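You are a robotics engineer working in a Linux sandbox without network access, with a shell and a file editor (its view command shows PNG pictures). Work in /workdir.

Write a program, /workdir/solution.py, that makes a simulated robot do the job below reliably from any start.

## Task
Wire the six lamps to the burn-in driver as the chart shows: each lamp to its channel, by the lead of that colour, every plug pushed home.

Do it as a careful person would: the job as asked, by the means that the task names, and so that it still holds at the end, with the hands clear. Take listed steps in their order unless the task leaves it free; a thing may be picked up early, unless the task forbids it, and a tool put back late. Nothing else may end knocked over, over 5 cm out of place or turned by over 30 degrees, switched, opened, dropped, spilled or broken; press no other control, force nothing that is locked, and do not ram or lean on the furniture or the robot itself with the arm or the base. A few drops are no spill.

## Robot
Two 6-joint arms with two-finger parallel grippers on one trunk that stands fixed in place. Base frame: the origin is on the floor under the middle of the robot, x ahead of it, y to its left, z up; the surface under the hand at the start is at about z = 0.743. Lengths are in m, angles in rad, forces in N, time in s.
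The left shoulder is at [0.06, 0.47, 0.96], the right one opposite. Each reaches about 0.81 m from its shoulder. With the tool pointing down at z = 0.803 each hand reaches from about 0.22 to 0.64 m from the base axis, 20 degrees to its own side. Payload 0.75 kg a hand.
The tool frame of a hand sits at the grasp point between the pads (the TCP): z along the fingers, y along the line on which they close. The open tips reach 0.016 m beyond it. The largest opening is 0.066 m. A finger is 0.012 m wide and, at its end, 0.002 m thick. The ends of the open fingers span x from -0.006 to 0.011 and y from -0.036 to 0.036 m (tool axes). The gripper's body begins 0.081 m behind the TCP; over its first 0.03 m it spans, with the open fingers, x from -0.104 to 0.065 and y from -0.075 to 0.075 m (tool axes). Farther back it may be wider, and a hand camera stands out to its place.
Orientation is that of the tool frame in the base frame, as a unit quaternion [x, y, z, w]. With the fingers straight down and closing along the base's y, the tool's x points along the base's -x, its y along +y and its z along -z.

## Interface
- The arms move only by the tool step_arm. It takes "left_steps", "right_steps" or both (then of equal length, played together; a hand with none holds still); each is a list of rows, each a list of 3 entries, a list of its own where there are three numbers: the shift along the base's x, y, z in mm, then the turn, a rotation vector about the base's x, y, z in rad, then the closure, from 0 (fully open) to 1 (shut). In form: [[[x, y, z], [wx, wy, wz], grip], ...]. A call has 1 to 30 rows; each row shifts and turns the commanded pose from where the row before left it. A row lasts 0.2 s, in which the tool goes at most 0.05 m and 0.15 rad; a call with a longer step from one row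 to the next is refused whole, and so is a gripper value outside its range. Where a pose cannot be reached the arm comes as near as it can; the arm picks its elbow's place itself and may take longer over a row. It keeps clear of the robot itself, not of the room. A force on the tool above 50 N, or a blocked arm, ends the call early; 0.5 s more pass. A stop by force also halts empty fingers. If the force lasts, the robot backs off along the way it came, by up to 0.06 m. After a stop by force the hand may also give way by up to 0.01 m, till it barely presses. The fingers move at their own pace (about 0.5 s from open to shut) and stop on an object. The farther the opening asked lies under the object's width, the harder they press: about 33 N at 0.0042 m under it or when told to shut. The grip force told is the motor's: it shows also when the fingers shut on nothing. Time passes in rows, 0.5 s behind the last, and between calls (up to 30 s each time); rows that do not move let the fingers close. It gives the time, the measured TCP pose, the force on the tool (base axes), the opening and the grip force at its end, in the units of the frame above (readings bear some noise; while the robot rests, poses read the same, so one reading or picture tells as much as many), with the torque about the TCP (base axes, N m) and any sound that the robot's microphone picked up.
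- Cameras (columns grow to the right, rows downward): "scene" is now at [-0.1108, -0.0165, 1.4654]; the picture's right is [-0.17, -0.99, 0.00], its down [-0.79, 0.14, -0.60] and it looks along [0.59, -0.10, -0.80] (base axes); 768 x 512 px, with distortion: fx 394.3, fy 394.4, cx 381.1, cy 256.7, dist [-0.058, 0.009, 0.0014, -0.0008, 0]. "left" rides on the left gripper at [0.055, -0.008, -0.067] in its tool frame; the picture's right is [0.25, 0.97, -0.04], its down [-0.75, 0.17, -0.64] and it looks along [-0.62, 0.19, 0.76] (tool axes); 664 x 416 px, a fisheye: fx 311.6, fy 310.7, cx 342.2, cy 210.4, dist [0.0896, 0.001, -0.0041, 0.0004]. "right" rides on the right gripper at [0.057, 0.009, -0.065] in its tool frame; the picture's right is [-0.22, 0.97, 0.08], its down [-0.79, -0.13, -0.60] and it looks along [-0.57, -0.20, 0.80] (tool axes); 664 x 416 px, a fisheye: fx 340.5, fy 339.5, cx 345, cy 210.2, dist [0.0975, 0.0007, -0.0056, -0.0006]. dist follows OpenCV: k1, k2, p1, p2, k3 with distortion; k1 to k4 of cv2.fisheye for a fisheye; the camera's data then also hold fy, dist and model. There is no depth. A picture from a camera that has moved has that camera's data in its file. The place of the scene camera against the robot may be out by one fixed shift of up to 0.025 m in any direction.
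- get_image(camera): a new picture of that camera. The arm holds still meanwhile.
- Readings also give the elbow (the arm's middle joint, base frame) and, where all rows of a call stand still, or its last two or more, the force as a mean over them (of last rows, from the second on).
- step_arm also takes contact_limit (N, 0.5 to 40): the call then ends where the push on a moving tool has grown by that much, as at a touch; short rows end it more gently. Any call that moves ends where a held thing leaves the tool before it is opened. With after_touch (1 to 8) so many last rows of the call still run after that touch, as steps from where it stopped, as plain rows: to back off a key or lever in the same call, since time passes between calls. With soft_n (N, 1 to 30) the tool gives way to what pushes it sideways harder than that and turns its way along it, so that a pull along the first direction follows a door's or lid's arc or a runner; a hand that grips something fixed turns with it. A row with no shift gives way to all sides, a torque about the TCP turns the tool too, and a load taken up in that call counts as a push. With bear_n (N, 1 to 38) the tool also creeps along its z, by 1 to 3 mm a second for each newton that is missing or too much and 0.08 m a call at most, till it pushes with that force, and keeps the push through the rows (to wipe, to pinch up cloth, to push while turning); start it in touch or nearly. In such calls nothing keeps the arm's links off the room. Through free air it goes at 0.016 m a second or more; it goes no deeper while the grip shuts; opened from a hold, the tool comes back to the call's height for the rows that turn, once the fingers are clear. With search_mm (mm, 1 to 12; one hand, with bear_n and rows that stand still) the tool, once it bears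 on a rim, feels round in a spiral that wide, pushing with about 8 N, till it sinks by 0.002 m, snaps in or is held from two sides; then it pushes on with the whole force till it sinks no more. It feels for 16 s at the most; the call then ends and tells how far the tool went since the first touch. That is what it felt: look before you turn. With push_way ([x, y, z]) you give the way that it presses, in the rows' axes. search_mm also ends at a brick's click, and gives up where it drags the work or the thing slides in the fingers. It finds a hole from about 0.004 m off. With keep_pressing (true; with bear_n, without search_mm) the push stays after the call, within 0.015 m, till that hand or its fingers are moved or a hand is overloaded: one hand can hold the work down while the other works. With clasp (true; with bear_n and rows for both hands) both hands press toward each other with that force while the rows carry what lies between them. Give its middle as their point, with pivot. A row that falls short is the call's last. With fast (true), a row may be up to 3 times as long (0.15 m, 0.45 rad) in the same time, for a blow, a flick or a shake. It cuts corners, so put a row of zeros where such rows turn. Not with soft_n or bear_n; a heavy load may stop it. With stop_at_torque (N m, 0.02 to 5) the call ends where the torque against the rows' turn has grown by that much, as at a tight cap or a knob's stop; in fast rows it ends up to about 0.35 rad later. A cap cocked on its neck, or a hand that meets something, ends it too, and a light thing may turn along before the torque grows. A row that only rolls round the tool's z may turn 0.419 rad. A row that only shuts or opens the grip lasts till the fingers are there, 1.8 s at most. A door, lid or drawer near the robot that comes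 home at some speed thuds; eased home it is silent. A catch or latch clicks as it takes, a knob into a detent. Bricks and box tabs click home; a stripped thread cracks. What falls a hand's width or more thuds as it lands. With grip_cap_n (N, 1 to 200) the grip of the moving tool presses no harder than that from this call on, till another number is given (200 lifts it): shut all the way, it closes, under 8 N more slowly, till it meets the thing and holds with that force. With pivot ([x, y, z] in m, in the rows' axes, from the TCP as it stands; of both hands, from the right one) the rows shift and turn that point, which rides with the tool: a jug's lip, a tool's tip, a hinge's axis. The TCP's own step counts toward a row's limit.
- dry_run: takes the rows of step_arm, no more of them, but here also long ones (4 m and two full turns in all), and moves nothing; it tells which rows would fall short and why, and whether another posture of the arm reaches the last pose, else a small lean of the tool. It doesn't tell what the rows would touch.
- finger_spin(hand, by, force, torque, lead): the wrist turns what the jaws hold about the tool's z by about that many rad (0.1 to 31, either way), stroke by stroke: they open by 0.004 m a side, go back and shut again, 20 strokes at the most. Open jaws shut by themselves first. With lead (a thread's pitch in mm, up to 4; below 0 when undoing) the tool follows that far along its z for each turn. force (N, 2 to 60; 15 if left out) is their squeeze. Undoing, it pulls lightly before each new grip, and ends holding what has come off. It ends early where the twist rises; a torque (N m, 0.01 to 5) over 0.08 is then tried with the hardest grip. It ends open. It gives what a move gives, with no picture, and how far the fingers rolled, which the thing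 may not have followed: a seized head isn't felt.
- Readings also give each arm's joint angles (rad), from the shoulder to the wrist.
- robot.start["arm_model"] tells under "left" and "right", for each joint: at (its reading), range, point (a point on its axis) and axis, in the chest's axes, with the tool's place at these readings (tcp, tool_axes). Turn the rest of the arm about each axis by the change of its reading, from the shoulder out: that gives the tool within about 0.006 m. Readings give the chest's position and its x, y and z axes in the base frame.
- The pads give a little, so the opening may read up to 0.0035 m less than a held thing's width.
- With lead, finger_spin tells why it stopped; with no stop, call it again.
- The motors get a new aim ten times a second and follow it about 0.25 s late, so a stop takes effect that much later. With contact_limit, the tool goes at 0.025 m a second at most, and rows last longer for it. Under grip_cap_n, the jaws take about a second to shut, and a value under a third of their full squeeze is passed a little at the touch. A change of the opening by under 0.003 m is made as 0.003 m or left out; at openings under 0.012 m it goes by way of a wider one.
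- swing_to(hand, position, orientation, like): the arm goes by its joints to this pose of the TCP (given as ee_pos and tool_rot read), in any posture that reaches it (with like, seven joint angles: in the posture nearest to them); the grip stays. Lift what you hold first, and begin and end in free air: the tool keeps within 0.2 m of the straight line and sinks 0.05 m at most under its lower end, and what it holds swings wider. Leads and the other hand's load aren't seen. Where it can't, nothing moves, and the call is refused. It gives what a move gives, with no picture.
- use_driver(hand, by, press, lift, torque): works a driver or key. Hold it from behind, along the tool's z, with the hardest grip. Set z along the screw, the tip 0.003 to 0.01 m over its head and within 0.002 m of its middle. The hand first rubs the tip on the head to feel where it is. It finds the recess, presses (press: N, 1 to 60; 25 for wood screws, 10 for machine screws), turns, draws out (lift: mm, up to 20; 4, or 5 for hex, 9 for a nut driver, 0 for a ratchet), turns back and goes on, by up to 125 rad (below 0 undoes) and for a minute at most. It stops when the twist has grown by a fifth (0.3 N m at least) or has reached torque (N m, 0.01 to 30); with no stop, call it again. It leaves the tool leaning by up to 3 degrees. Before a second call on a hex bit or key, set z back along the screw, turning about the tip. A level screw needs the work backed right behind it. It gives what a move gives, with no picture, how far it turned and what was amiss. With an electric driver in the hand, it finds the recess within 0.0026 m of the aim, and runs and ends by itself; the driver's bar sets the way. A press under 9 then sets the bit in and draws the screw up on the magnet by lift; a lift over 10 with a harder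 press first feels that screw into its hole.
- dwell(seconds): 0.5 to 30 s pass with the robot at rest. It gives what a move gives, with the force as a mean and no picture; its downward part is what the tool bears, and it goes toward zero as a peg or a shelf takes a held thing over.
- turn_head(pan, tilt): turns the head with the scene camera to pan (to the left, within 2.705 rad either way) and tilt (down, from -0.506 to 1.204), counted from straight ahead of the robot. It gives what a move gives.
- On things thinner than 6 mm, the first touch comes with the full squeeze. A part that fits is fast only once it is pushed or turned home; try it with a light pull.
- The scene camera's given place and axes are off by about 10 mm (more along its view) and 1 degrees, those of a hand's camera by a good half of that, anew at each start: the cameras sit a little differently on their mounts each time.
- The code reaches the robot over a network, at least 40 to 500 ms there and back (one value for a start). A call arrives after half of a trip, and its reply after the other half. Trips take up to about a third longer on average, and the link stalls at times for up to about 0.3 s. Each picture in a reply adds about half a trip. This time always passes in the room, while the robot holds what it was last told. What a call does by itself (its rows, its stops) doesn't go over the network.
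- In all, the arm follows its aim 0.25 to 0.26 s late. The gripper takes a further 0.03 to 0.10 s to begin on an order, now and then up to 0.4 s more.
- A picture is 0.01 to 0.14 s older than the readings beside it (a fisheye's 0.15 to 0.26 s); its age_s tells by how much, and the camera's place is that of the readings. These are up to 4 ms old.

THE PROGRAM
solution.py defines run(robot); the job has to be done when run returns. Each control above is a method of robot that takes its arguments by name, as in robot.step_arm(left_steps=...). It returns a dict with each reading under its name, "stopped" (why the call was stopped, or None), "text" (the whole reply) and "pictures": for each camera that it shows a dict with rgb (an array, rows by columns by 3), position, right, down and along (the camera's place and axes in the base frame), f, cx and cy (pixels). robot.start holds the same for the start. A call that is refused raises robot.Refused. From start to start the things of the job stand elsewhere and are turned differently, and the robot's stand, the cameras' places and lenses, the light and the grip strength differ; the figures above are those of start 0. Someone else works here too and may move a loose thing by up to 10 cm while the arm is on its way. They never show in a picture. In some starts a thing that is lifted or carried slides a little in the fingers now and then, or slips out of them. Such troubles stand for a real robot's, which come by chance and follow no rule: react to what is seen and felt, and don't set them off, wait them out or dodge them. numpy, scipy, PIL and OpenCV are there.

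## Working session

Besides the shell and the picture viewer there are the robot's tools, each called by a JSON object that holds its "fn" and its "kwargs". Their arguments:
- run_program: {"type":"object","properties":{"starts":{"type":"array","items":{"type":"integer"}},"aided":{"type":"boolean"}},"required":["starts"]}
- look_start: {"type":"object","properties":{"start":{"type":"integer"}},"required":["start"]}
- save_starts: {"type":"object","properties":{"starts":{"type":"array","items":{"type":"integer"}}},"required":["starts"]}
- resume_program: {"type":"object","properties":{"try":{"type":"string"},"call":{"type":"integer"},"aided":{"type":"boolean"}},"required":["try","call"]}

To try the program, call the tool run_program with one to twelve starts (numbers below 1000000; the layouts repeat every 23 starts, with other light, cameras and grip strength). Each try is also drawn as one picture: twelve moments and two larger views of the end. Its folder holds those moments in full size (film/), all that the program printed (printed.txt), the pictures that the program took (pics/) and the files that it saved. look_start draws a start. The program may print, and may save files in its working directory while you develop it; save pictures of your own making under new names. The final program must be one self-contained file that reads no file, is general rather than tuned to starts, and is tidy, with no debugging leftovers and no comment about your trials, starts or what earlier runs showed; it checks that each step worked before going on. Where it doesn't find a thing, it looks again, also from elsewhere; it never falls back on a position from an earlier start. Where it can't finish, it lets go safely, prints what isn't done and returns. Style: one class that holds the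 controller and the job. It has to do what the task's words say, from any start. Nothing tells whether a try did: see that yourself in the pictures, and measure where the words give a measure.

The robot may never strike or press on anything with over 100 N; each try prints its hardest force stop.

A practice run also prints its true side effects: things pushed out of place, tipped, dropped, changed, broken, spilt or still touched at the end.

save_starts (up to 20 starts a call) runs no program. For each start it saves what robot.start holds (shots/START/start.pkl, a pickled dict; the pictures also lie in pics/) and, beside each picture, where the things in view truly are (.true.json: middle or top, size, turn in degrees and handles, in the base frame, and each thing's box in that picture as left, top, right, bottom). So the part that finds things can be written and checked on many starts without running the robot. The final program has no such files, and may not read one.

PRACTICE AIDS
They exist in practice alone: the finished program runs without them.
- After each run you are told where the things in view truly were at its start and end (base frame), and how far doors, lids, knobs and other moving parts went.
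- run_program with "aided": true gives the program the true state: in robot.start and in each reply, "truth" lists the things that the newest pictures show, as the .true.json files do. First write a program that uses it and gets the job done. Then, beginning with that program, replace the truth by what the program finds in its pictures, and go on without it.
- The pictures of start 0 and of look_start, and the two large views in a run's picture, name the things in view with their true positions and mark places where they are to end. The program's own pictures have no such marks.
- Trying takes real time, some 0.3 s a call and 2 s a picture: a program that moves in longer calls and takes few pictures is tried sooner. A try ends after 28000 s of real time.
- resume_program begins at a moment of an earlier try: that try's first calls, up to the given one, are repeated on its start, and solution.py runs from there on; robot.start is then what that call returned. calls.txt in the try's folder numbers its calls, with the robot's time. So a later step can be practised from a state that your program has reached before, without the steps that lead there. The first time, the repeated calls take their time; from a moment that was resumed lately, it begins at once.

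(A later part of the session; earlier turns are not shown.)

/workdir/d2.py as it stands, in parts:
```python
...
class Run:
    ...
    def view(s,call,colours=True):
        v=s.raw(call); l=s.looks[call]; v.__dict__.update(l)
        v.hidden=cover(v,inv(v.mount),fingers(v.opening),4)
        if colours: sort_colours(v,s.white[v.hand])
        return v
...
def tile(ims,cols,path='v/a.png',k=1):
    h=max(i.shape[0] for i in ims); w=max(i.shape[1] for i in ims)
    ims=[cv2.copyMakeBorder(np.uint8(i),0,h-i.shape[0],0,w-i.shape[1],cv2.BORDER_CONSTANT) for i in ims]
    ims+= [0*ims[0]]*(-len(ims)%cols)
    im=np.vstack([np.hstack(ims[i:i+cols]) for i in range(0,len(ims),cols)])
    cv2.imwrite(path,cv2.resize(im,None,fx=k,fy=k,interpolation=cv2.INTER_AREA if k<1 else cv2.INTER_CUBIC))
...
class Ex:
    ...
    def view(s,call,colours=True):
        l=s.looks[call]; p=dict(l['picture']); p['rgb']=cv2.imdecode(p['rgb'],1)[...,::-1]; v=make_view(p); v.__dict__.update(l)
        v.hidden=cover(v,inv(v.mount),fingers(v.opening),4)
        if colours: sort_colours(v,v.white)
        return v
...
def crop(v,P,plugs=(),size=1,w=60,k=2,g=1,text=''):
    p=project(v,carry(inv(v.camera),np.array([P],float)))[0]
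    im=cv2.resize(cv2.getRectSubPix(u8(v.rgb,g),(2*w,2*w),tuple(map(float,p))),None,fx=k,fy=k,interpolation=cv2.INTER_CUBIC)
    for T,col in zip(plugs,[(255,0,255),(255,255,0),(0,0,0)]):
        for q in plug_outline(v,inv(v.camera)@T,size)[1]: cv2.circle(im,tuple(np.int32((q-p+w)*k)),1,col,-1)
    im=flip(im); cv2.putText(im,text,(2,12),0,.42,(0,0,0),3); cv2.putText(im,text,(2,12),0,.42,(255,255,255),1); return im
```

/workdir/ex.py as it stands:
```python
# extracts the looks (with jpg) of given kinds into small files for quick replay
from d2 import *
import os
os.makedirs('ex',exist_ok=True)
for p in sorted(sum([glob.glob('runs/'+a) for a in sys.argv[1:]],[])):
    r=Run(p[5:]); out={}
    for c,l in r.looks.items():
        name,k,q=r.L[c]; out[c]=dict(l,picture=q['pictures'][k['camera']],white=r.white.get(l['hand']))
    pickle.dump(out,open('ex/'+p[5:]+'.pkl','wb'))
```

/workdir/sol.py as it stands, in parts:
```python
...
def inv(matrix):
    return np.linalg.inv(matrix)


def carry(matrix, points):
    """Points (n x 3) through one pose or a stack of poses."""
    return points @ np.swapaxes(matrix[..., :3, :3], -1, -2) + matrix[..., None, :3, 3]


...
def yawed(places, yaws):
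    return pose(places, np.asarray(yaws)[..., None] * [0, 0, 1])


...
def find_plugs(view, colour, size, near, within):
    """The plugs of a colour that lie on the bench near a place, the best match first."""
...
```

{"fn": "run_program", "kwargs": {"starts": [58,59,60,67,69,70,71,72,73,74,75]}}

```text
start 58: the program ran to its end; ended at 1672 s after 777 calls; force stops 1, the hardest at 50 N; side effects: none; picture: runs/018_start58/film.png
truly, at the start (base frame, m): red lead middle [0.385, 0.308, 0.748]; red plug middle [0.369, 0.152, 0.748], turned 96.0 degrees; red plug middle [0.463, 0.226, 0.748], turned 114.0 degrees; blue lead middle [0.287, 0.175, 0.746]; blue plug middle [0.303, 0.044, 0.748], turned -89.0 degrees; blue plug middle [0.358, 0.057, 0.748], turned 11.0 degrees; yellow lead middle [0.297, 0.338, 0.744]; yellow plug middle [0.245, 0.162, 0.748], turned 81.0 degrees; yellow plug middle [0.329, 0.249, 0.748], turned -110.0 degrees; green lead middle [0.396, -0.056, 0.744]; green plug middle [0.436, 0.084, 0.748], turned 63.0 degrees; green plug middle [0.479, 0.063, 0.748], turned 70.0 degrees; white lead middle [0.451, -0.159, 0.744]; white plug middle [0.436, 0.004, 0.748], turned 103.0 degrees; white plug middle [0.466, -0.043, 0.748], turned -134.0 degrees; orange lead middle [0.324, -0.227, 0.745]
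truly, at the end (base frame, m): red lead middle [0.396, 0.294, 0.773]; red plug middle [0.453, 0.433, 0.783], turned 17.0 degrees; red plug middle [0.485, 0.145, 0.783], turned -81.0 degrees; blue lead middle [0.43, 0.187, 0.773]; blue plug middle [0.461, 0.358, 0.783], turned 127.0 degrees; blue plug middle [0.489, 0.106, 0.783], turned 138.0 degrees; yellow lead middle [0.418, 0.19, 0.766]; yellow plug middle [0.469, 0.285, 0.784], turned 11.0 degrees; yellow plug middle [0.498, 0.027, 0.783], turned 96.0 degrees; green lead middle [0.44, 0.013, 0.765]; green plug middle [0.481, 0.185, 0.783], turned -58.0 degrees; green plug middle [0.513, -0.113, 0.784], turned 149.0 degrees; white lead middle [0.379, -0.095, 0.762]; white plug middle [0.502, -0.013, 0.783], turned 96.0 degrees; white plug middle [0.521, -0.188, 0.783], turned 59.0 degrees; orange lead middle [0.413, -0.109, 0.77]
All twelve plugs are home.

start 59: the program ran to its end; ended at 2084 s after 998 calls; force stops 1, the hardest at 50 N; side effects: none; picture: runs/018_start59/film.png
truly, at the start (base frame, m): red lead middle [0.505, 0.391, 0.8]; red plug middle [0.436, 0.333, 0.755], turned -34.0 degrees; red plug middle [0.499, 0.245, 0.755], turned 159.0 degrees; blue lead middle [0.323, 0.468, 0.751]; blue plug middle [0.252, 0.343, 0.755], turned -145.0 degrees; blue plug middle [0.305, 0.326, 0.755], turned -85.0 degrees; yellow lead middle [0.379, 0.348, 0.751]; yellow plug middle [0.354, 0.206, 0.755], turned 112.0 degrees; yellow plug middle [0.402, 0.206, 0.755], turned 106.0 degrees; green lead middle [0.463, -0.163, 0.752]; green plug middle [0.442, -0.028, 0.755], turned -85.0 degrees; green plug middle [0.464, -0.017, 0.755], turned -153.0 degrees; white lead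 middle [0.43, -0.088, 0.757]; white plug middle [0.418, 0.054, 0.755], turned 113.0 degrees; white plug middle [0.465, 0.047, 0.755], turned -97.0 degrees; orange lead middle [0.386, -0.068, 0.752]
truly, at the end (base frame, m): red lead middle [0.388, 0.347, 0.761]; red plug middle [0.5, 0.193, 0.787], turned 87.0 degrees; red plug middle [0.507, 0.48, 0.788], turned 91.0 degrees; blue lead middle [0.378, 0.289, 0.765]; blue plug middle [0.5, 0.155, 0.788], turned -133.0 degrees; blue plug middle [0.506, 0.411, 0.788], turned -178.0 degrees; yellow lead middle [0.378, 0.217, 0.764]; yellow plug middle [0.498, 0.08, 0.788], turned 152.0 degrees; yellow plug middle [0.504, 0.341, 0.788], turned -144.0 degrees; green lead middle [0.407, 0.054, 0.778]; green plug middle [0.493, -0.068, 0.788], turned 86.0 degrees; green plug middle [0.502, 0.229, 0.788], turned -88.0 degrees; white lead middle [0.385, 0.007, 0.77]; white plug middle [0.497, 0.043, 0.788], turned -88.0 degrees; white plug middle [0.491, -0.139, 0.788], turned 77.0 degrees; orange lead middle [0.403, -0.03, 0.774]
All twelve plugs are home.

start 60: the program ran to its end; ended at 1627 s after 754 calls; force stops 1, the hardest at 50 N; side effects: none; picture: runs/018_start60/film.png
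truly, at the start (base frame, m): red lead middle [0.492, 0.4, 0.739]; red plug middle [0.422, 0.25, 0.742], turned 27.0 degrees; red plug middle [0.519, 0.291, 0.742], turned -81.0 degrees; blue lead middle [0.327, 0.216, 0.741]; blue plug middle [0.307, 0.115, 0.742], turned -57.0 degrees; blue plug middle [0.324, 0.049, 0.742], turned 84.0 degrees; yellow lead middle [0.38, 0.293, 0.739]; yellow plug middle [0.235, 0.219, 0.743], turned -139.0 degrees; yellow plug middle [0.4, 0.136, 0.742], turned 123.0 degrees; green lead middle [0.383, -0.027, 0.739]; green plug middle [0.437, 0.106, 0.742], turned 58.0 degrees; green plug middle [0.478, 0.081, 0.742], turned 51.0 degrees; white lead middle [0.411, -0.145, 0.739]; white plug middle [0.447, -0.016, 0.742], turned -131.0 degrees; white plug middle [0.504, -0.025, 0.742], turned 132.0 degrees; orange lead middle [0.281, -0.156, 0.74]
truly, at the end (base frame, m): red lead middle [0.492, 0.284, 0.754]; red plug middle [0.536, 0.154, 0.776], turned 20.0 degrees; red plug middle [0.554, 0.442, 0.776], turned -80.0 degrees; blue lead middle [0.417, 0.249, 0.756]; blue plug middle [0.533, 0.116, 0.776], turned -40.0 degrees; blue plug middle [0.549, 0.371, 0.776], turned 140.0 degrees; yellow lead middle [0.47, 0.202, 0.755]; yellow plug middle [0.544, 0.301, 0.776], turned 0.0 degrees; yellow plug middle [0.529, 0.041, 0.776], turned 87.0 degrees; green lead middle [0.436, 0.048, 0.752]; green plug middle [0.518, -0.106, 0.776], turned -58.0 degrees; green plug middle [0.538, 0.191, 0.776], turned -16.0 degrees; white lead middle [0.407, -0.077, 0.752]; white plug middle [0.514, -0.177, 0.776], turned 34.0 degrees; white plug middle [0.526, 0.003, 0.776], turned 84.0 degrees; orange lead middle [0.408, -0.081, 0.758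]
All twelve plugs are home.

start 67: the program ran to its end; ended at 2707 s after 1208 calls; force stops 2, the hardest at 50 N; side effects: none; picture: runs/018_start67/film.png
truly, at the start (base frame, m): red lead middle [0.433, 0.263, 0.736]; red plug middle [0.382, 0.12, 0.739], turned 114.0 degrees; red plug middle [0.429, 0.133, 0.739], turned -66.0 degrees; blue lead middle [0.36, 0.264, 0.737]; blue plug middle [0.319, 0.181, 0.739], turned 1.0 degrees; blue plug middle [0.359, 0.108, 0.739], turned -93.0 degrees; yellow lead middle [0.408, 0.427, 0.735]; yellow plug middle [0.41, 0.28, 0.739], turned 118.0 degrees; yellow plug middle [0.455, 0.296, 0.739], turned -145.0 degrees; green lead middle [0.473, 0.056, 0.738]; green plug middle [0.503, 0.19, 0.74], turned -65.0 degrees; green plug middle [0.512, 0.113, 0.739], turned -88.0 degrees; white lead middle [0.532, -0.165, 0.736]; white plug middle [0.519, -0.05, 0.739], turned -57.0 degrees; white plug middle [0.523, -0.016, 0.739], turned 148.0 degrees; orange lead middle [0.276, -0.113, 0.735]
truly, at the end (base frame, m): red lead middle [0.481, 0.361, 0.755]; red plug middle [0.54, 0.205, 0.773], turned 94.0 degrees; red plug middle [0.515, 0.493, 0.773], turned 64.0 degrees; blue lead middle [0.455, 0.313, 0.756]; blue plug middle [0.521, 0.422, 0.772], turned -134.0 degrees; blue plug middle [0.544, 0.167, 0.773], turned -65.0 degrees; yellow lead middle [0.485, 0.27, 0.752]; yellow plug middle [0.527, 0.351, 0.773], turned 19.0 degrees; yellow plug middle [0.55, 0.092, 0.772], turned 96.0 degrees; green lead middle [0.509, 0.073, 0.749]; green plug middle [0.537, 0.242, 0.773], turned 129.0 degrees; green plug middle [0.563, -0.055, 0.773], turned -82.0 degrees; white lead middle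 [0.483, -0.065, 0.768]; white plug middle [0.569, -0.126, 0.774], turned 95.0 degrees; white plug middle [0.554, 0.053, 0.772], turned -82.0 degrees; orange lead middle [0.495, -0.068, 0.756]
All twelve plugs are home.

start 69: the program ran to its end; ended at 1963 s after 965 calls; force stops 0; side effects: none; picture: runs/018_start69/film.png
truly, at the start (base frame, m): red lead middle [0.459, 0.192, 0.747]; red plug middle [0.452, 0.043, 0.75], turned 129.0 degrees; red plug middle [0.514, 0.092, 0.75], turned -128.0 degrees; blue lead middle [0.354, 0.136, 0.746]; blue plug middle [0.286, 0.007, 0.75], turned 61.0 degrees; blue plug middle [0.332, -0.008, 0.75], turned 74.0 degrees; yellow lead middle [0.351, 0.259, 0.747]; yellow plug middle [0.291, 0.136, 0.75], turned -116.0 degrees; yellow plug middle [0.426, 0.115, 0.75], turned -48.0 degrees; green lead middle [0.421, -0.219, 0.746]; green plug middle [0.428, -0.091, 0.75], turned -135.0 degrees; green plug middle [0.466, -0.071, 0.75], turned 80.0 degrees; white lead middle [0.492, -0.36, 0.746]; white plug middle [0.479, -0.231, 0.75], turned -43.0 degrees; white plug middle [0.522, -0.209, 0.75], turned 119.0 degrees; orange lead middle [0.25, -0.258, 0.746]
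truly, at the end (base frame, m): red lead middle [0.466, 0.206, 0.772]; red plug middle [0.528, 0.036, 0.784], turned 89.0 degrees; red plug middle [0.534, 0.325, 0.785], turned -173.0 degrees; blue lead middle [0.434, 0.168, 0.776]; blue plug middle [0.532, 0.251, 0.785], turned 0.0 degrees; blue plug middle [0.527, -0.003, 0.785], turned 87.0 degrees; yellow lead middle [0.417, 0.088, 0.76]; yellow plug middle [0.526, -0.083, 0.784], turned -104.0 degrees; yellow plug middle [0.531, 0.177, 0.784], turned -163.0 degrees; green lead middle [0.41, -0.073, 0.762]; green plug middle [0.529, 0.075, 0.785], turned -91.0 degrees; green plug middle [0.523, -0.224, 0.785], turned 68.0 degrees; white lead middle [0.402, -0.216, 0.778]; white plug middle [0.525, -0.123, 0.785], turned 48.0 degrees; white plug middle [0.521, -0.299, 0.784], turned -47.0 degrees; orange lead middle [0.41, -0.204, 0.793]
All twelve plugs are home.

start 70: the program ran to its end; ended at 1781 s after 836 calls; force stops 1, the hardest at 50 N; side effects: none; picture: runs/018_start70/film.png
truly, at the start (base frame, m): red lead middle [0.482, 0.202, 0.748]; red plug middle [0.409, 0.058, 0.752], turned 61.0 degrees; red plug middle [0.543, 0.063, 0.752], turned 36.0 degrees; blue lead middle [0.287, 0.382, 0.749]; blue plug middle [0.281, 0.237, 0.752], turned 96.0 degrees; blue plug middle [0.312, 0.242, 0.752], turned -76.0 degrees; yellow lead middle [0.356, 0.347, 0.748]; yellow plug middle [0.359, 0.199, 0.752], turned 66.0 degrees; yellow plug middle [0.377, 0.208, 0.752], turned 89.0 degrees; green lead middle [0.271, 0.025, 0.748]; green plug middle [0.29, 0.163, 0.752], turned 2.0 degrees; green plug middle [0.346, 0.152, 0.752], turned -108.0 degrees; white lead middle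 [0.508, -0.142, 0.749]; white plug middle [0.434, -0.034, 0.752], turned -120.0 degrees; white plug middle [0.496, 0.018, 0.752], turned 66.0 degrees; orange lead middle [0.363, -0.285, 0.748]
truly, at the end (base frame, m): red lead middle [0.428, 0.284, 0.776]; red plug middle [0.549, 0.142, 0.789], turned -89.0 degrees; red plug middle [0.544, 0.432, 0.789], turned -88.0 degrees; blue lead middle [0.422, 0.209, 0.768]; blue plug middle [0.549, 0.102, 0.789], turned 87.0 degrees; blue plug middle [0.544, 0.355, 0.789], turned -167.0 degrees; yellow lead middle [0.429, 0.171, 0.764]; yellow plug middle [0.551, 0.019, 0.789], turned 91.0 degrees; yellow plug middle [0.546, 0.278, 0.789], turned 110.0 degrees; green lead middle [0.475, -0.005, 0.777]; green plug middle [0.554, -0.118, 0.789], turned -100.0 degrees; green plug middle [0.548, 0.183, 0.789], turned -84.0 degrees; white lead middle [0.438, -0.12, 0.763]; white plug middle [0.555, -0.195, 0.789], turned -24.0 degrees; white plug middle [0.551, -0.023, 0.789], turned 92.0 degrees; orange lead middle [0.46, -0.109, 0.772]
All twelve plugs are home.

start 71: the program ran to its end; ended at 2582 s after 1262 calls; force stops 0; side effects: none; picture: runs/018_start71/film.png
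truly, at the start (base frame, m): red lead middle [0.478, 0.246, 0.753]; red plug middle [0.449, 0.088, 0.756], turned -93.0 degrees; red plug middle [0.506, 0.139, 0.756], turned 42.0 degrees; blue lead middle [0.312, 0.235, 0.753]; blue plug middle [0.237, 0.134, 0.756], turned -106.0 degrees; blue plug middle [0.381, 0.063, 0.756], turned 128.0 degrees; yellow lead middle [0.436, 0.466, 0.753]; yellow plug middle [0.323, 0.372, 0.756], turned -135.0 degrees; yellow plug middle [0.44, 0.31, 0.756], turned 84.0 degrees; green lead middle [0.41, -0.206, 0.753]; green plug middle [0.407, -0.083, 0.756], turned -130.0 degrees; green plug middle [0.433, -0.049, 0.756], turned 73.0 degrees; white lead middle [0.486, -0.176, 0.753]; white plug middle [0.504, -0.048, 0.756], turned -54.0 degrees; white plug middle [0.537, -0.032, 0.756], turned 53.0 degrees; orange lead middle [0.296, -0.146, 0.753]
truly, at the end (base frame, m): red lead middle [0.449, 0.317, 0.781]; red plug middle [0.492, 0.476, 0.793], turned 142.0 degrees; red plug middle [0.526, 0.187, 0.794], turned -83.0 degrees; blue lead middle [0.403, 0.246, 0.772]; blue plug middle [0.532, 0.147, 0.793], turned -175.0 degrees; blue plug middle [0.502, 0.399, 0.793], turned -108.0 degrees; yellow lead middle [0.4, 0.202, 0.768]; yellow plug middle [0.541, 0.066, 0.793], turned 98.0 degrees; yellow plug middle [0.511, 0.322, 0.793], turned -125.0 degrees; green lead middle [0.429, 0.051, 0.769]; green plug middle [0.522, 0.228, 0.793], turned -98.0 degrees; green plug middle [0.558, -0.07, 0.793], turned 95.0 degrees; white lead middle [0.443, -0.012, 0.772]; white plug middle [0.567, -0.147, 0.793], turned 98.0 degrees; white plug middle [0.546, 0.024, 0.793], turned 97.0 degrees; orange lead middle [0.445, -0.071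, 0.772]
All twelve plugs are home.

start 72: the program ran to its end; ended at 1109 s after 580 calls; force stops 0; side effects: none; picture: runs/018_start72/film.png
truly, at the start (base frame, m): red lead middle [0.425, 0.171, 0.744]; red plug middle [0.416, 0.005, 0.748], turned 80.0 degrees; red plug middle [0.468, 0.079, 0.748], turned -126.0 degrees; blue lead middle [0.269, 0.133, 0.745]; blue plug middle [0.282, 0.004, 0.748], turned 24.0 degrees; blue plug middle [0.253, -0.016, 0.748], turned -21.0 degrees; yellow lead middle [0.38, 0.32, 0.744]; yellow plug middle [0.336, 0.198, 0.748], turned -129.0 degrees; yellow plug middle [0.36, 0.171, 0.748], turned 83.0 degrees; green lead middle [0.372, -0.307, 0.744]; green plug middle [0.384, -0.167, 0.748], turned -121.0 degrees; green plug middle [0.403, -0.168, 0.748], turned 103.0 degrees; white lead middle [0.471, -0.23, 0.745]; white plug middle [0.485, -0.081, 0.748], turned -88.0 degrees; white plug middle [0.469, -0.1, 0.748], turned -53.0 degrees; orange lead middle [0.299, -0.274, 0.744]
truly, at the end (base frame, m): red lead middle [0.442, 0.232, 0.759]; red plug middle [0.545, 0.057, 0.783], turned 86.0 degrees; red plug middle [0.56, 0.346, 0.783], turned 2.0 degrees; blue lead middle [0.445, 0.153, 0.762]; blue plug middle [0.556, 0.273, 0.783], turned -29.0 degrees; blue plug middle [0.543, 0.019, 0.783], turned 85.0 degrees; yellow lead middle [0.442, 0.09, 0.764]; yellow plug middle [0.552, 0.201, 0.782], turned 112.0 degrees; yellow plug middle [0.539, -0.059, 0.783], turned -92.0 degrees; green lead middle [0.373, -0.305, 0.744]; green plug middle [0.394, -0.164, 0.748], turned -79.0 degrees; green plug middle [0.407, -0.168, 0.748], turned 167.0 degrees; white lead middle [0.422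, -0.172, 0.767]; white plug middle [0.537, -0.098, 0.782], turned 87.0 degrees; white plug middle [0.527, -0.275, 0.783], turned 122.0 degrees; orange lead middle [0.437, -0.181, 0.772]
Not done: no plug is home in 1, D

start 73: the program ran to its end; ended at 2193 s after 879 calls; force stops 0; side effects: none; picture: runs/018_start73/film.png
truly, at the start (base frame, m): red lead middle [0.461, 0.223, 0.744]; red plug middle [0.461, 0.113, 0.748], turned -154.0 degrees; red plug middle [0.447, 0.064, 0.748], turned -4.0 degrees; blue lead middle [0.226, 0.258, 0.745]; blue plug middle [0.201, 0.119, 0.748], turned -74.0 degrees; blue plug middle [0.264, 0.156, 0.748], turned -77.0 degrees; yellow lead middle [0.366, 0.25, 0.744]; yellow plug middle [0.313, 0.143, 0.748], turned -112.0 degrees; yellow plug middle [0.417, 0.082, 0.748], turned 113.0 degrees; green lead middle [0.302, -0.082, 0.744]; green plug middle [0.277, 0.098, 0.748], turned 124.0 degrees; green plug middle [0.401, -0.016, 0.748], turned -126.0 degrees; white lead middle [0.481, -0.132, 0.745]; white plug middle [0.496, -0.01, 0.748], turned -152.0 degrees; white plug middle [0.469, 0.021, 0.748], turned 160.0 degrees; orange lead middle [0.215, -0.14, 0.744]
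truly, at the end (base frame, m): red lead middle [0.378, 0.303, 0.759]; red plug middle [0.504, 0.177, 0.782], turned 105.0 degrees; red plug middle [0.491, 0.466, 0.782], turned 121.0 degrees; blue lead middle [0.374, 0.258, 0.762]; blue plug middle [0.505, 0.138, 0.783], turned 17.0 degrees; blue plug middle [0.493, 0.393, 0.782], turned -39.0 degrees; yellow lead middle [0.377, 0.189, 0.759]; yellow plug middle [0.508, 0.06, 0.782], turned 91.0 degrees; yellow plug middle [0.497, 0.32, 0.782], turned -137.0 degrees; green lead middle [0.39, 0.057, 0.76]; green plug middle [0.502, 0.215, 0.783], turned -168.0 degrees; green plug middle [0.515, -0.083, 0.782], turned 92.0 degrees; white lead middle [0.381, -0.079, 0.758]; white plug middle [0.511, 0.021, 0.782], turned 92.0 degrees; white plug middle [0.518, -0.157, 0.782], turned -38.0 degrees; orange lead middle [0.401, -0.071, 0.764]
All twelve plugs are home.

start 74: the program ran to its end; ended at 1349 s after 692 calls; force stops 0; side effects: none; picture: runs/018_start74/film.png
truly, at the start (base frame, m): red lead middle [0.499, 0.265, 0.746]; red plug middle [0.473, 0.114, 0.75], turned 76.0 degrees; red plug middle [0.497, 0.136, 0.75], turned -83.0 degrees; blue lead middle [0.242, 0.418, 0.746]; blue plug middle [0.232, 0.283, 0.75], turned -72.0 degrees; blue plug middle [0.278, 0.272, 0.75], turned 106.0 degrees; yellow lead middle [0.394, 0.372, 0.746]; yellow plug middle [0.323, 0.25, 0.75], turned -93.0 degrees; yellow plug middle [0.387, 0.223, 0.75], turned 90.0 degrees; green lead middle [0.37, -0.024, 0.748]; green plug middle [0.311, 0.095, 0.75], turned -88.0 degrees; green plug middle [0.398, 0.124, 0.75], turned -128.0 degrees; white lead middle [0.373, -0.164, 0.746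]; white plug middle [0.458, -0.076, 0.75], turned -128.0 degrees; white plug middle [0.502, -0.073, 0.75], turned 34.0 degrees; orange lead middle [0.261, -0.064, 0.746]
truly, at the end (base frame, m): red lead middle [0.443, 0.289, 0.763]; red plug middle [0.541, 0.431, 0.783], turned 87.0 degrees; red plug middle [0.524, 0.143, 0.783], turned 67.0 degrees; blue lead middle [0.404, 0.246, 0.763]; blue plug middle [0.521, 0.106, 0.783], turned -31.0 degrees; blue plug middle [0.537, 0.361, 0.783], turned 87.0 degrees; yellow lead middle [0.404, 0.186, 0.758]; yellow plug middle [0.516, 0.031, 0.782], turned 89.0 degrees; yellow plug middle [0.532, 0.292, 0.783], turned 140.0 degrees; green lead middle [0.43, 0.033, 0.763]; green plug middle [0.506, -0.117, 0.783], turned -41.0 degrees; green plug middle [0.526, 0.18, 0.783], turned -100.0 degrees; white lead middle [0.398, -0.095, 0.757]; white plug middle [0.501, -0.187, 0.782], turned -45.0 degrees; white plug middle [0.514, -0.006, 0.783], turned 86.0 degrees; orange lead middle [0.395, -0.086, 0.764]
All twelve plugs are home.

start 75: the program ran to its end; ended at 1356 s after 692 calls; force stops 0; side effects: none; picture: runs/018_start75/film.png
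truly, at the start (base frame, m): red lead middle [0.417, 0.215, 0.752]; red plug middle [0.323, 0.101, 0.755], turned -80.0 degrees; red plug middle [0.436, 0.062, 0.755], turned 80.0 degrees; blue lead middle [0.287, 0.199, 0.752]; blue plug middle [0.273, 0.067, 0.755], turned -82.0 degrees; blue plug middle [0.294, 0.05, 0.755], turned 89.0 degrees; yellow lead middle [0.422, 0.273, 0.752]; yellow plug middle [0.325, 0.164, 0.755], turned -168.0 degrees; yellow plug middle [0.456, 0.112, 0.755], turned 115.0 degrees; green lead middle [0.349, -0.267, 0.752]; green plug middle [0.384, -0.127, 0.755], turned 64.0 degrees; green plug middle [0.428, -0.146, 0.755], turned 69.0 degrees; white lead middle [0.451, -0.112, 0.753]; white plug middle [0.427, 0.03, 0.755], turned 75.0 degrees; white plug middle [0.472, 0.027, 0.755], turned 104.0 degrees; orange lead middle [0.319, -0.195, 0.754]
truly, at the end (base frame, m): red lead middle [0.44, 0.243, 0.763]; red plug middle [0.539, 0.09, 0.789], turned 83.0 degrees; red plug middle [0.573, 0.377, 0.789], turned 81.0 degrees; blue lead middle [0.444, 0.191, 0.771]; blue plug middle [0.564, 0.306, 0.789], turned -122.0 degrees; blue plug middle [0.534, 0.053, 0.789], turned 81.0 degrees; yellow lead middle [0.418, 0.122, 0.764]; yellow plug middle [0.525, -0.023, 0.789], turned 83.0 degrees; yellow plug middle [0.556, 0.235, 0.789], turned -152.0 degrees; green lead middle [0.412, -0.028, 0.768]; green plug middle [0.543, 0.127, 0.789], turned 145.0 degrees; green plug middle [0.507, -0.169, 0.789], turned -37.0 degrees; white lead middle [0.403, -0.132, 0.767]; white plug middle [0.499, -0.239, 0.789], turned -54.0 degrees; white plug middle [0.52, -0.062, 0.789], turned 89.0 degrees; orange lead middle [0.423, -0.137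, 0.775]
All twelve plugs are home.
```

```bash
cd /workdir; rm -rf runs/017_*/pics runs/017_*/film; python3 lg.py '018_start72' | grep green | cut -c1-200; tail -6 runs/018_start72/out.txt; python3 lg.py '018_*' | grep -E '==|STOP|\(-3[0-9],|AGAIN|DRAPED|held|END|HEARD' | cut -c1-260; export OMP_NUM_THREADS=1; python3 ex.py '018_*'; python3 - <<'E'
from d2 import *
r=Ex('018_start72'); n=r.looks[max(r.looks)]['numbers']; P=carry(inv(yawed(n[:3],n[3])),np.array([[.4,-.166,.748]]))[0]; P[2]=.006; print(P*1000)
cs=sorted([c for c in r.looks if c>520],key=lambda c:np.linalg.norm(r.looks[c]['camera'][:3,3]-P))[:4]
ims=[];ms=[]
for c in cs:
    v=r.view(c); ps=find_plugs(v,'green',r.size,P,.06); ims.append(crop(v,P,[p.pose for p in ps],r.size,w=80,text=str(c)+str([round(float(p.score),2) for p in ps])))
    v.rgb=np.dstack([v.masks['green'],v.bench,v.hidden])*255; ms.append(crop(v,P,w=80))
tile(ims+ms,4)
E
```

```text
532 inspect 5 1.0 [-0.1 -0.0 -0.1] True
545 plugs missing 2
562 plugs missing 2
579 plugs missing 2
580 END ['1', 'D'] 0 3
real 1300 cpu 119 MB 262
== 018_start58
83 l red N a0.0 c-1.43 t0.5 (-30,139,744)>(-158,246) s12.2 91:REACH 92:STOP FAILED
496 l red A a0.0 c0.9 t0.5 (-36,349,12) s6.7 pin[7.1,-0.7,-1.0]r0.0/0.306 8.5/12* seat8.5/17 iA:1.0[-1.1,-0.2]
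777 END [] 5 3
== 018_start59
88 l green N a0.0 c-1.52 t0.5 (-37,-155,-1108)>(-163,-11) s11.2
385 l red 2 a0.0 c0.46 t0.59 (-197,129,-1035) s11.2 pin[-0.8,-1.3,0.2]r-0.0/0.449 2.5/20 5.2/25 7.0/30 7.3/35 8.3/45 406:STOP 8.1/3 i2:1.0[-3.2,-0.1] FAILED
426 r green D a0.0 c0.61 t0.5 (-279,-133,1925) 431:REACH s11.2 held1.0/1.0[-2.8,3.6,381.7]0.0112 held0.98/0.99[-2.7,3.6,377.4]0.0112 pin[-0.4,0.2,0.2]r0.1/0.518 2.8/22 5.3/16 9.9/24* seat10.6/25 iD:0.99[-0.1,-0.1] i2:1.0[-2.8,-0.1]
523 l red 2 a0.0 c0.9 t0.5 (-36,56,-10) MISS1 s6.1 pin[6.2,0.2,-0.8]r0.0/0.438 6.8/12 8.0/16* seat8.1/22 i2:1.0[-1.3,-0.1]
945 l green 1 a0.0 c2.99 t1.05 (-208,-53,452) s12.2 held1.0/0.99[-2.6,3.6,385.1]0.0119 held1.0/1.0[-2.5,3.9,385.3]0.0119 pin[-0.6,0.1,-1.4]r-0.0/0.425 0.9/12 2.3/16 6.9/16* seat7.6/33 i1:1.0[-0.6,-0.1] i2:1.0[-1.6,-0.2]
998 END [] 9 6
== 018_start60
54 l red N a0.0 c-1.39 t0.5 (-33,198,565)>(-175,336) s12.3
84 r white N a0.0 c-1.37 t0.5 (-30,-133,863)>(-169,-388) s11.2
406 l red A a0.0 c0.91 t0.56 (-139,140,-1860) refit0.89/0.39 refit0.83/0.38 s11.9 held0.86/0.89[2.3,6.0,378.0]0.0112 iA:0.22[-8.8,-8.6] FAILED
533 r white 6 a0.0 c1.01 t0.5 (-148,-379,522) 539:STOP s11.5 AGAIN[-1.4,2.6,1.2] pin[-1.3,0.3,-1.6]r0.5/0.523 -0.7/12 -0.6/25 1.9/21 3.1/32 6.4/30* seat7.1/31 i6:0.99[-0.7,0.0]
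754 END [] 1 5
== 018_start67
178 l green 1 a0.0 c-0.17 t0.5 (-117,8,266) s11.2 pin[1.2,-1.1,0.6]r-0.0/0.451 3.5/20 4.8/19 5.6/25 7.4/27 8.4/31 9.1/42 11.4/37 202:STOP 11.9/5* i1:1.0[-0.3,-0.2]
709 r white E a0.0 c1.82 t0.5 (-245,-402,3639) refit0.61/-0.01 719:STOP FAILED
949 r white E a0.0 c2.75 t1.02 (-164,-329,3258) MISS1 refit0.65/0.02 blk1.0 s11.2 held0.66/0.99[-2.7,3.0,520.1]0.0112 AGAIN[-1.2,-1.9,-3.2] AGAIN[-2.6,0.8,-3.4] AGAIN[-2.4,2.6,0.8] AGAIN[-0.9,0.9,-2.2] iE:0.22[-5.6,-2.6] FAILED
1208 END [] 14 9
== 018_start69
965 END [] 9 7
== 018_start70
672 l yellow N a0.05 c3.4 t0.59 (-200,143,-1560)>(-233,84) s2.5 688:STOP
776 l orange 4 a0.0 c1.29 t0.76 (-251,-78,644) s12.3 AGAIN[0.2,0.6,-1.9] pin[-0.0,0.1,0.7]r-0.4/0.522 2.0/18 3.7/29 4.5/31 5.6/29 8.6/39* seat9.6/30 i4:0.96[-0.1,0.0] iB:1.0[-1.6,-0.1]
836 END [] 4 5
== 018_start71
83 l red N a0.0 c-1.35 t0.52 (-36,21,542)>(-223,12) s12.2
1027 l red 2 a0.0 c5.16 t1.61 (-211,100,-337) MISS00-1 refit0.67/0.02 blk1.0 refit0.62/0.02 blk1.0 1035:HEARD: THUD s5.8 FAILED
1080 l red 2 a0.0 c2.31 t0.88 (-167,108,121) s12.8 held1.0/1.0[3.0,5.4,381.7]0.0122 i2:0.23[-3.4,0.0] FAILED
1141 l red 2 a0.0 c1.86 t0.84 (-223,192,-3951) s12.2 held0.96/0.96[-3.6,6.6,374.5]0.0122 i2:0.23[-2.0,0.0] FAILED
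1175 l red 2 a0.0 c1.65 t0.95 (-236,251,1109) s12.2 held0.98/0.95[-3.6,5.1,384.5]0.0122 i2:0.23[-2.0,0.0] FAILED
1207 l red 2 a0.0 c0.45 t0.57 (-194,297,740) s12.2 held0.99/0.94[-6.9,4.0,466.7]0.0122 held0.98/0.96[-7.0,4.1,461.5]0.0122 held0.98/0.95[-7.1,4.3,456.3]0.0122 pin[-1.0,-0.8,0.0]r-0.0/0.465 0.3/16 1.7/21 3.0/18 4.6/31 8.7/21* seat8.9/34 i2:1.0[-0.0,0.0]
1262 END [] 14 6
== 018_start72
580 END ['1', 'D'] 0 3
== 018_start73
200 r white E a0.0 c-0.47 t0.5 (-94,-210,964) s11.8 pin[-0.3,0.4,-1.2]r0.0/0.464 0.1/22 0.3/31 0.8/26 1.1/27 1.3/43 AGAIN[3.7,0.0,0.5] pin[-0.1,1.3,-0.4]r0.0/0.463 1.4/20 3.7/17 5.1/34 8.7/32* seat9.0/42 iE:0.99[-0.5,-0.1]
879 END [] 6 5
== 018_start74
81 l red N a0.0 c-1.42 t0.5 (-36,52,1154)>(-199,72) s11.4
692 END [] 1 3
== 018_start75
552 l green 1 a0.0 c-0.05 t0.5 (-200,-35,791) s11.4 held1.0/1.0[-2.5,3.6,378.3]0.0114 pin[-1.2,-0.5,0.2]r-0.0/0.525 2.6/25 4.0/28 7.0/17 9.1/35 11.7/45* i1:1.0[-0.2,-0.2]
692 END [] 2 3
[-150.5 -176.5    6. ]
```

View /workdir/v/a.png

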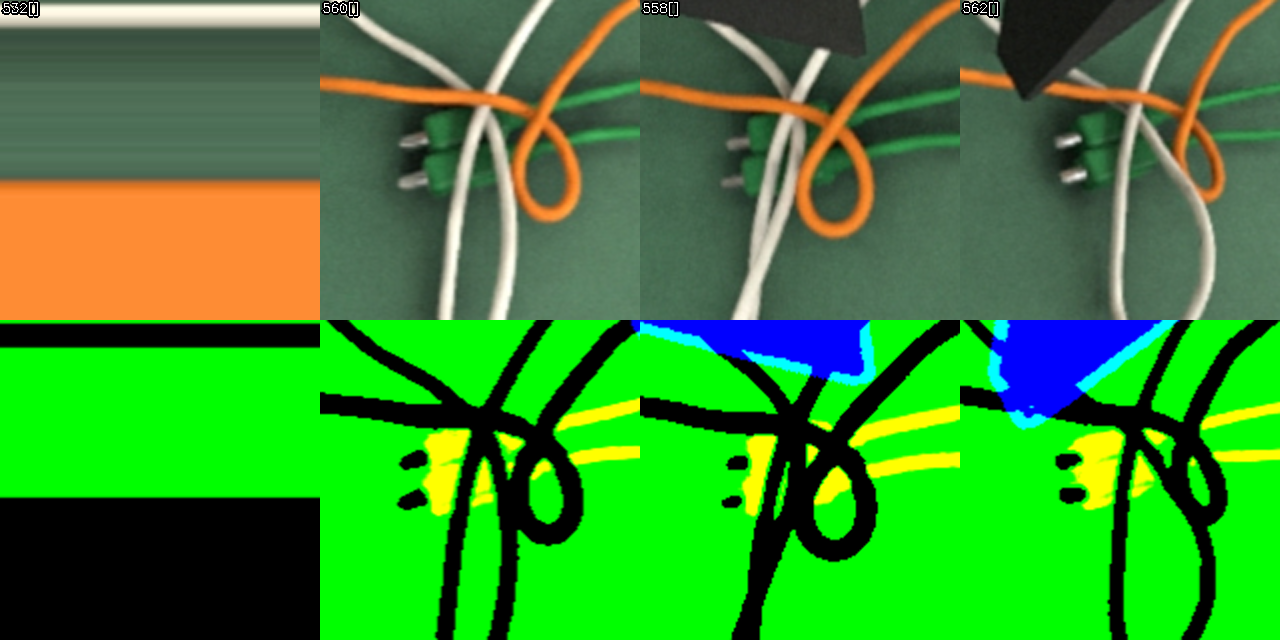

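```bash
cd /workdir && export OMP_NUM_THREADS=1; cat t35.py; grep -h -E 'CALL' runs/018_start{58,60,67,70,71}/out.txt | cut -c1-200; python3 t35.py 018_start58 88 95; python3 t35.py 018_start60 534 541; python3 t35.py 018_start67 710 721; python3 t35.py 018_start70 680 690
```

```text
from d2 import *
r=Run(sys.argv[1]); lo,hi=int(sys.argv[2]),int(sys.argv[3]); j=r.job(lo)
for n in range(lo,hi+1):
    name,k,rep=r.L[n]
    if name!='step_arm': continue
    j.take_readings(rep)
    for a in j.arms:
        rows=k.get(a.name+'_steps')
        if rows:
            print(n,a.name[0],len(rows),(j.stance(a)*1000).round(),a.opening,rep[a.name+'_contact_force'],rep.get('heard') or '')
            if rep['stopped']: print(np.array([x[0] for x in rows]).T.round(),rep['text'][:300])
91    CALL left hand out of reach, approached as far as the arm can: row 21 (row 21: the arm can't take that pose from this posture; short by 0.003 m and 0.087 rad)
92    CALL stopped in row 16 (left hand): the force on the tool passed its limit at 50 N (the readings are from after the stop); the commanded pose is now the measured one
472    CALL left hand out of reach, approached as far as the arm can: row 3 (row 3: the arm would meet the robot's body; short by 0.007 m and 0.0 rad)
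473    CALL left hand out of reach, approached as far as the arm can: row 2 (row 2: the arm would meet the robot's body; short by 0.005 m and 0.0 rad)
474    CALL left hand out of reach, approached as far as the arm can: row 2 (row 2: the arm would meet the robot's body; short by 0.005 m and 0.0 rad)
475    CALL left hand out of reach, approached as far as the arm can: row 2 (row 2: the arm would meet the robot's body; short by 0.005 m and 0.0 rad)
724    CALL left hand out of reach, approached as far as the arm can: row 28 (row 28: the arm would meet the robot's body; short by 0.004 m and 0.0 rad)
539    CALL stopped in row 1 (right hand): the force on the tool passed its limit at 50 N (the readings are from after the stop); the commanded pose is now the measured one
671    CALL left hand out of reach, approached as far as the arm can: row 27 (row 27: the arm would meet the robot's body; short by 0.005 m and 0.0 rad)
202    CALL stopped in row 5 (left hand): the force on the tool passed its limit at 50 N (the readings are from after the stop); the commanded pose is now the measured one
719    CALL stopped in row 3 (right hand): the force on the tool passed its limit at 50 N (the readings are from after the stop); the commanded pose is now the measured one
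688    CALL stopped in row 7 (left hand): the force on the tool passed its limit at 50 N (the readings are from after the stop); the commanded pose is now the measured one
1035    CALL heard: thud
89 l 6 [ -31.  137.    9.  768. -352.  501.] 0.0219 [-7.1, 5.8, 7.1] 
90 l 2 [ -31.  137.    9.  767. -351.  503.] 0.0122 [-8.1, 6.9, 5.7] 
91 l 30 [ -54.  154.   66.  -26. -354.  495.] 0.012 [11.4, -8.5, -8.5] 
92 l 30 [ -108.   218.    83. -1788.  -457.   453.] 0.012 [6.3, 0.4, 2.3] 
[[-3. -4. -3. -4. -4. -4. -4. -4. -4. -4. -4. -4. -4. -3. -4. -4. -3. -3. -3. -3. -3. -2. -2. -2. -2. -1. -1. -1. -0. -0.]
 [ 2.  0.  2.  2.  2.  2.  2.  2.  2.  2.  2.  2.  2.  1.  2.  2.  2.  2.  2.  2.  2.  1.  1.  1.  1.  1.  1.  0.  0.  0.]
 [ 0.  0.  0.  0.  0.  0.  0.  0.  0.  0.  0. 10. -0. -1. -0. -0. -0. -0. -0. -0. -0. -0. -0. -0. -0. -0. -0. -0. -0. -0.]] clock: 216.8
left_ee_pos: [0.3835, 0.2908, 0.8403]
left_tool_rot: [0.667, 0.67, -0.323, -0.032]
left_contact_force: [6.3, 0.4, 2.3]
left_wrist_torque: [0.01, -0.9, 0.21]
left_opening: 0.012
left_grasp_force: 21.8
left_joint angles: [0.237, 0.518, 0.0, 1.752, 0.527, 1.342, -1.576]
left_elbow: [0.255,
93 l 2 [ -108.   217.    82. -1783.  -455.   457.] 0.022 [-2.3, 1.6, 1.3] 
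94 l 5 [ -108.   216.   100. -1766.  -464.   451.] 0.022 [1.0, 1.3, -9.8] 
95 l 3 [ -109.   217.   102. -1783.  -456.   458.] 0.022 [15.3, -3.8, -7.1] 
534 r 18 [-150. -380.   66.  543. -181.  535.] 0.0224 [1.6, 3.6, 4.0] 
536 r 8 [-153. -380.   30.  532. -201.  483.] 0.0224 [-8.1, -8.2, 5.7] 
538 r 6 [-150. -377.    7.  521. -188.  564.] 0.0224 [4.2, 3.1, 3.3] 
539 r 2 [-149. -377.    7.  516. -188.  566.] 0.0115 [3.8, 2.9, 1.1] 
[[0 0]
 [0 0]
 [0 0]] clock: 1184.2
left_ee_pos: [0.2759, 0.4007, 1.0296]
left_tool_rot: [-0.017, 1.0, 0.015, -0.008]
left_contact_force: [-0.3, -1.2, 0.0]
left_mean force: [0.95, 0.31, -9.75]
left_wrist_torque: [0.11, -0.06, -0.03]
left_opening: 0.0661
left_grasp_force: 0.0
left_joint angles: [0.33, -0.417, 0.0, 2.084, 
540 r 9 [-162. -382.   54.  525. -188.  565.] 0.0115 [-1.7, 2.2, -5.9] 
710 l 16 [-258.  268.  294. -103.  -19.    3.] 0.0658 [11.7, -4.5, 3.2] 
711 r 30 [-265. -429.  208. 2825.  181.  330.] 0.0217 [-10.7, -6.4, -3.0] 
712 r 23 [-249. -403.   56. 3643.  209.  417.] 0.0217 [3.0, 1.7, 5.3] 
714 r 9 [-240. -392.   18. 3688.  197.  406.] 0.0217 [-9.5, -9.0, 4.6] 
716 r 6 [-234. -387.    4. 3656.  205.  403.] 0.0213 [-17.3, -12.6, 16.2] 
717 r 4 [-234. -387.    3. 3656.  196.  405.] 0.0213 [-18.0, -12.9, 25.8] 
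718 r 4 [-234. -387.    3. 3661.  200.  404.] 0.021 [-16.6, -12.2, 33.4] 
719 r 4 [-234. -387.    4. 3662.  201.  406.] 0.0217 [0.9, -0.3, 3.2] 
[[ 2.  1.  0.  0.]
 [-1.  0.  0.  0.]
 [-2. -2.  0.  0.]] clock: 1639.3
left_ee_pos: [0.2836, 0.3859, 1.0425]
left_tool_rot: [0.009, 0.999, -0.043, 0.005]
left_contact_force: [-1.3, -1.1, -1.2]
left_wrist_torque: [0.04, -0.12, 0.07]
left_opening: 0.0658
left_grasp_force: 0.1
left_joint angles: [0.293, -0.419, 0.0, 2.046, 0.08, 1.482, 0.269]
left_elbow: [-0
720 r 2 [-234. -387.    4. 3662.  201.  406.] 0.0217 [0.4, 0.4, 4.2] 
721 r 5 [-237. -389.   19. 3662.  201.  423.] 0.0217 [5.3, 3.7, -9.3] 
680 l 3 [ -198.   143.     3. -1560.   153.   249.] 0.0179 [7.2, -3.4, 5.8] 
681 l 2 [ -200.   143.     2. -1560.   148.   248.] 0.0025 [3.9, -2.9, -0.1] 
682 l 21 [ -227.    89.    19. -1000.   175.   244.] 0.0025 [7.1, -1.8, 6.7] 
683 l 5 [-229.   87.    7. -997.  161.  248.] 0.0025 [9.9, 4.0, 7.6] 
684 l 2 [-221.   94.    8. -986.  167.  248.] 0.0202 [5.7, 3.6, -0.9] 
685 l 5 [-225.   91.   27. -985.  165.  243.] 0.0193 [9.9, 10.8, -9.7] 
686 l 2 [-212.  102.   27. -970.  177.  242.] 0.0526 [9.4, 8.2, -0.8] 
687 l 7 [-215.   98.   80. -977.  181.  241.] 0.0507 [26.5, 16.9, -14.8] 
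688 l 17 [-201.   91.   90. -676.  169.   75.] 0.0658 [11.5, -13.8, -3.9] 
[[  0.  -3.  -1.  -1.  -2.  -2.  -2.  -0.  -0.  -3.  -2.  -2.  -2.  -1.  -0.   0.   0.]
 [  0.   1.  -6.  -9. -12. -14. -15.  -7.  -7. -15. -13. -11.  -8.  -5.  -2.   0.   0.]
 [  0. -13.   4.   6.   8.   9.  10.   5.   5.  10.   9.   7.   5.   3.   1.   0.   0.]] clock: 1489.6
left_ee_pos: [0.3652, 0.1657, 0.8511]
left_tool_rot: [0.327, 0.94, 0.084, 0.053]
left_contact_force: [11.5, -13.8, -3.9]
left_wrist_torque: [0.16, 0.09, 0.05]
left_opening: 0.0658
left_grasp_force: 0.0
left_joint angles: [0.876, 0.419, 0.0, 1.726, -0.237, 1.005, 0.333]
left_elbow: [0.1
690 l 14 [-251.   99.  173.    1.   18. -343.] 0.0658 [2.5, -3.3, -7.5] 
```

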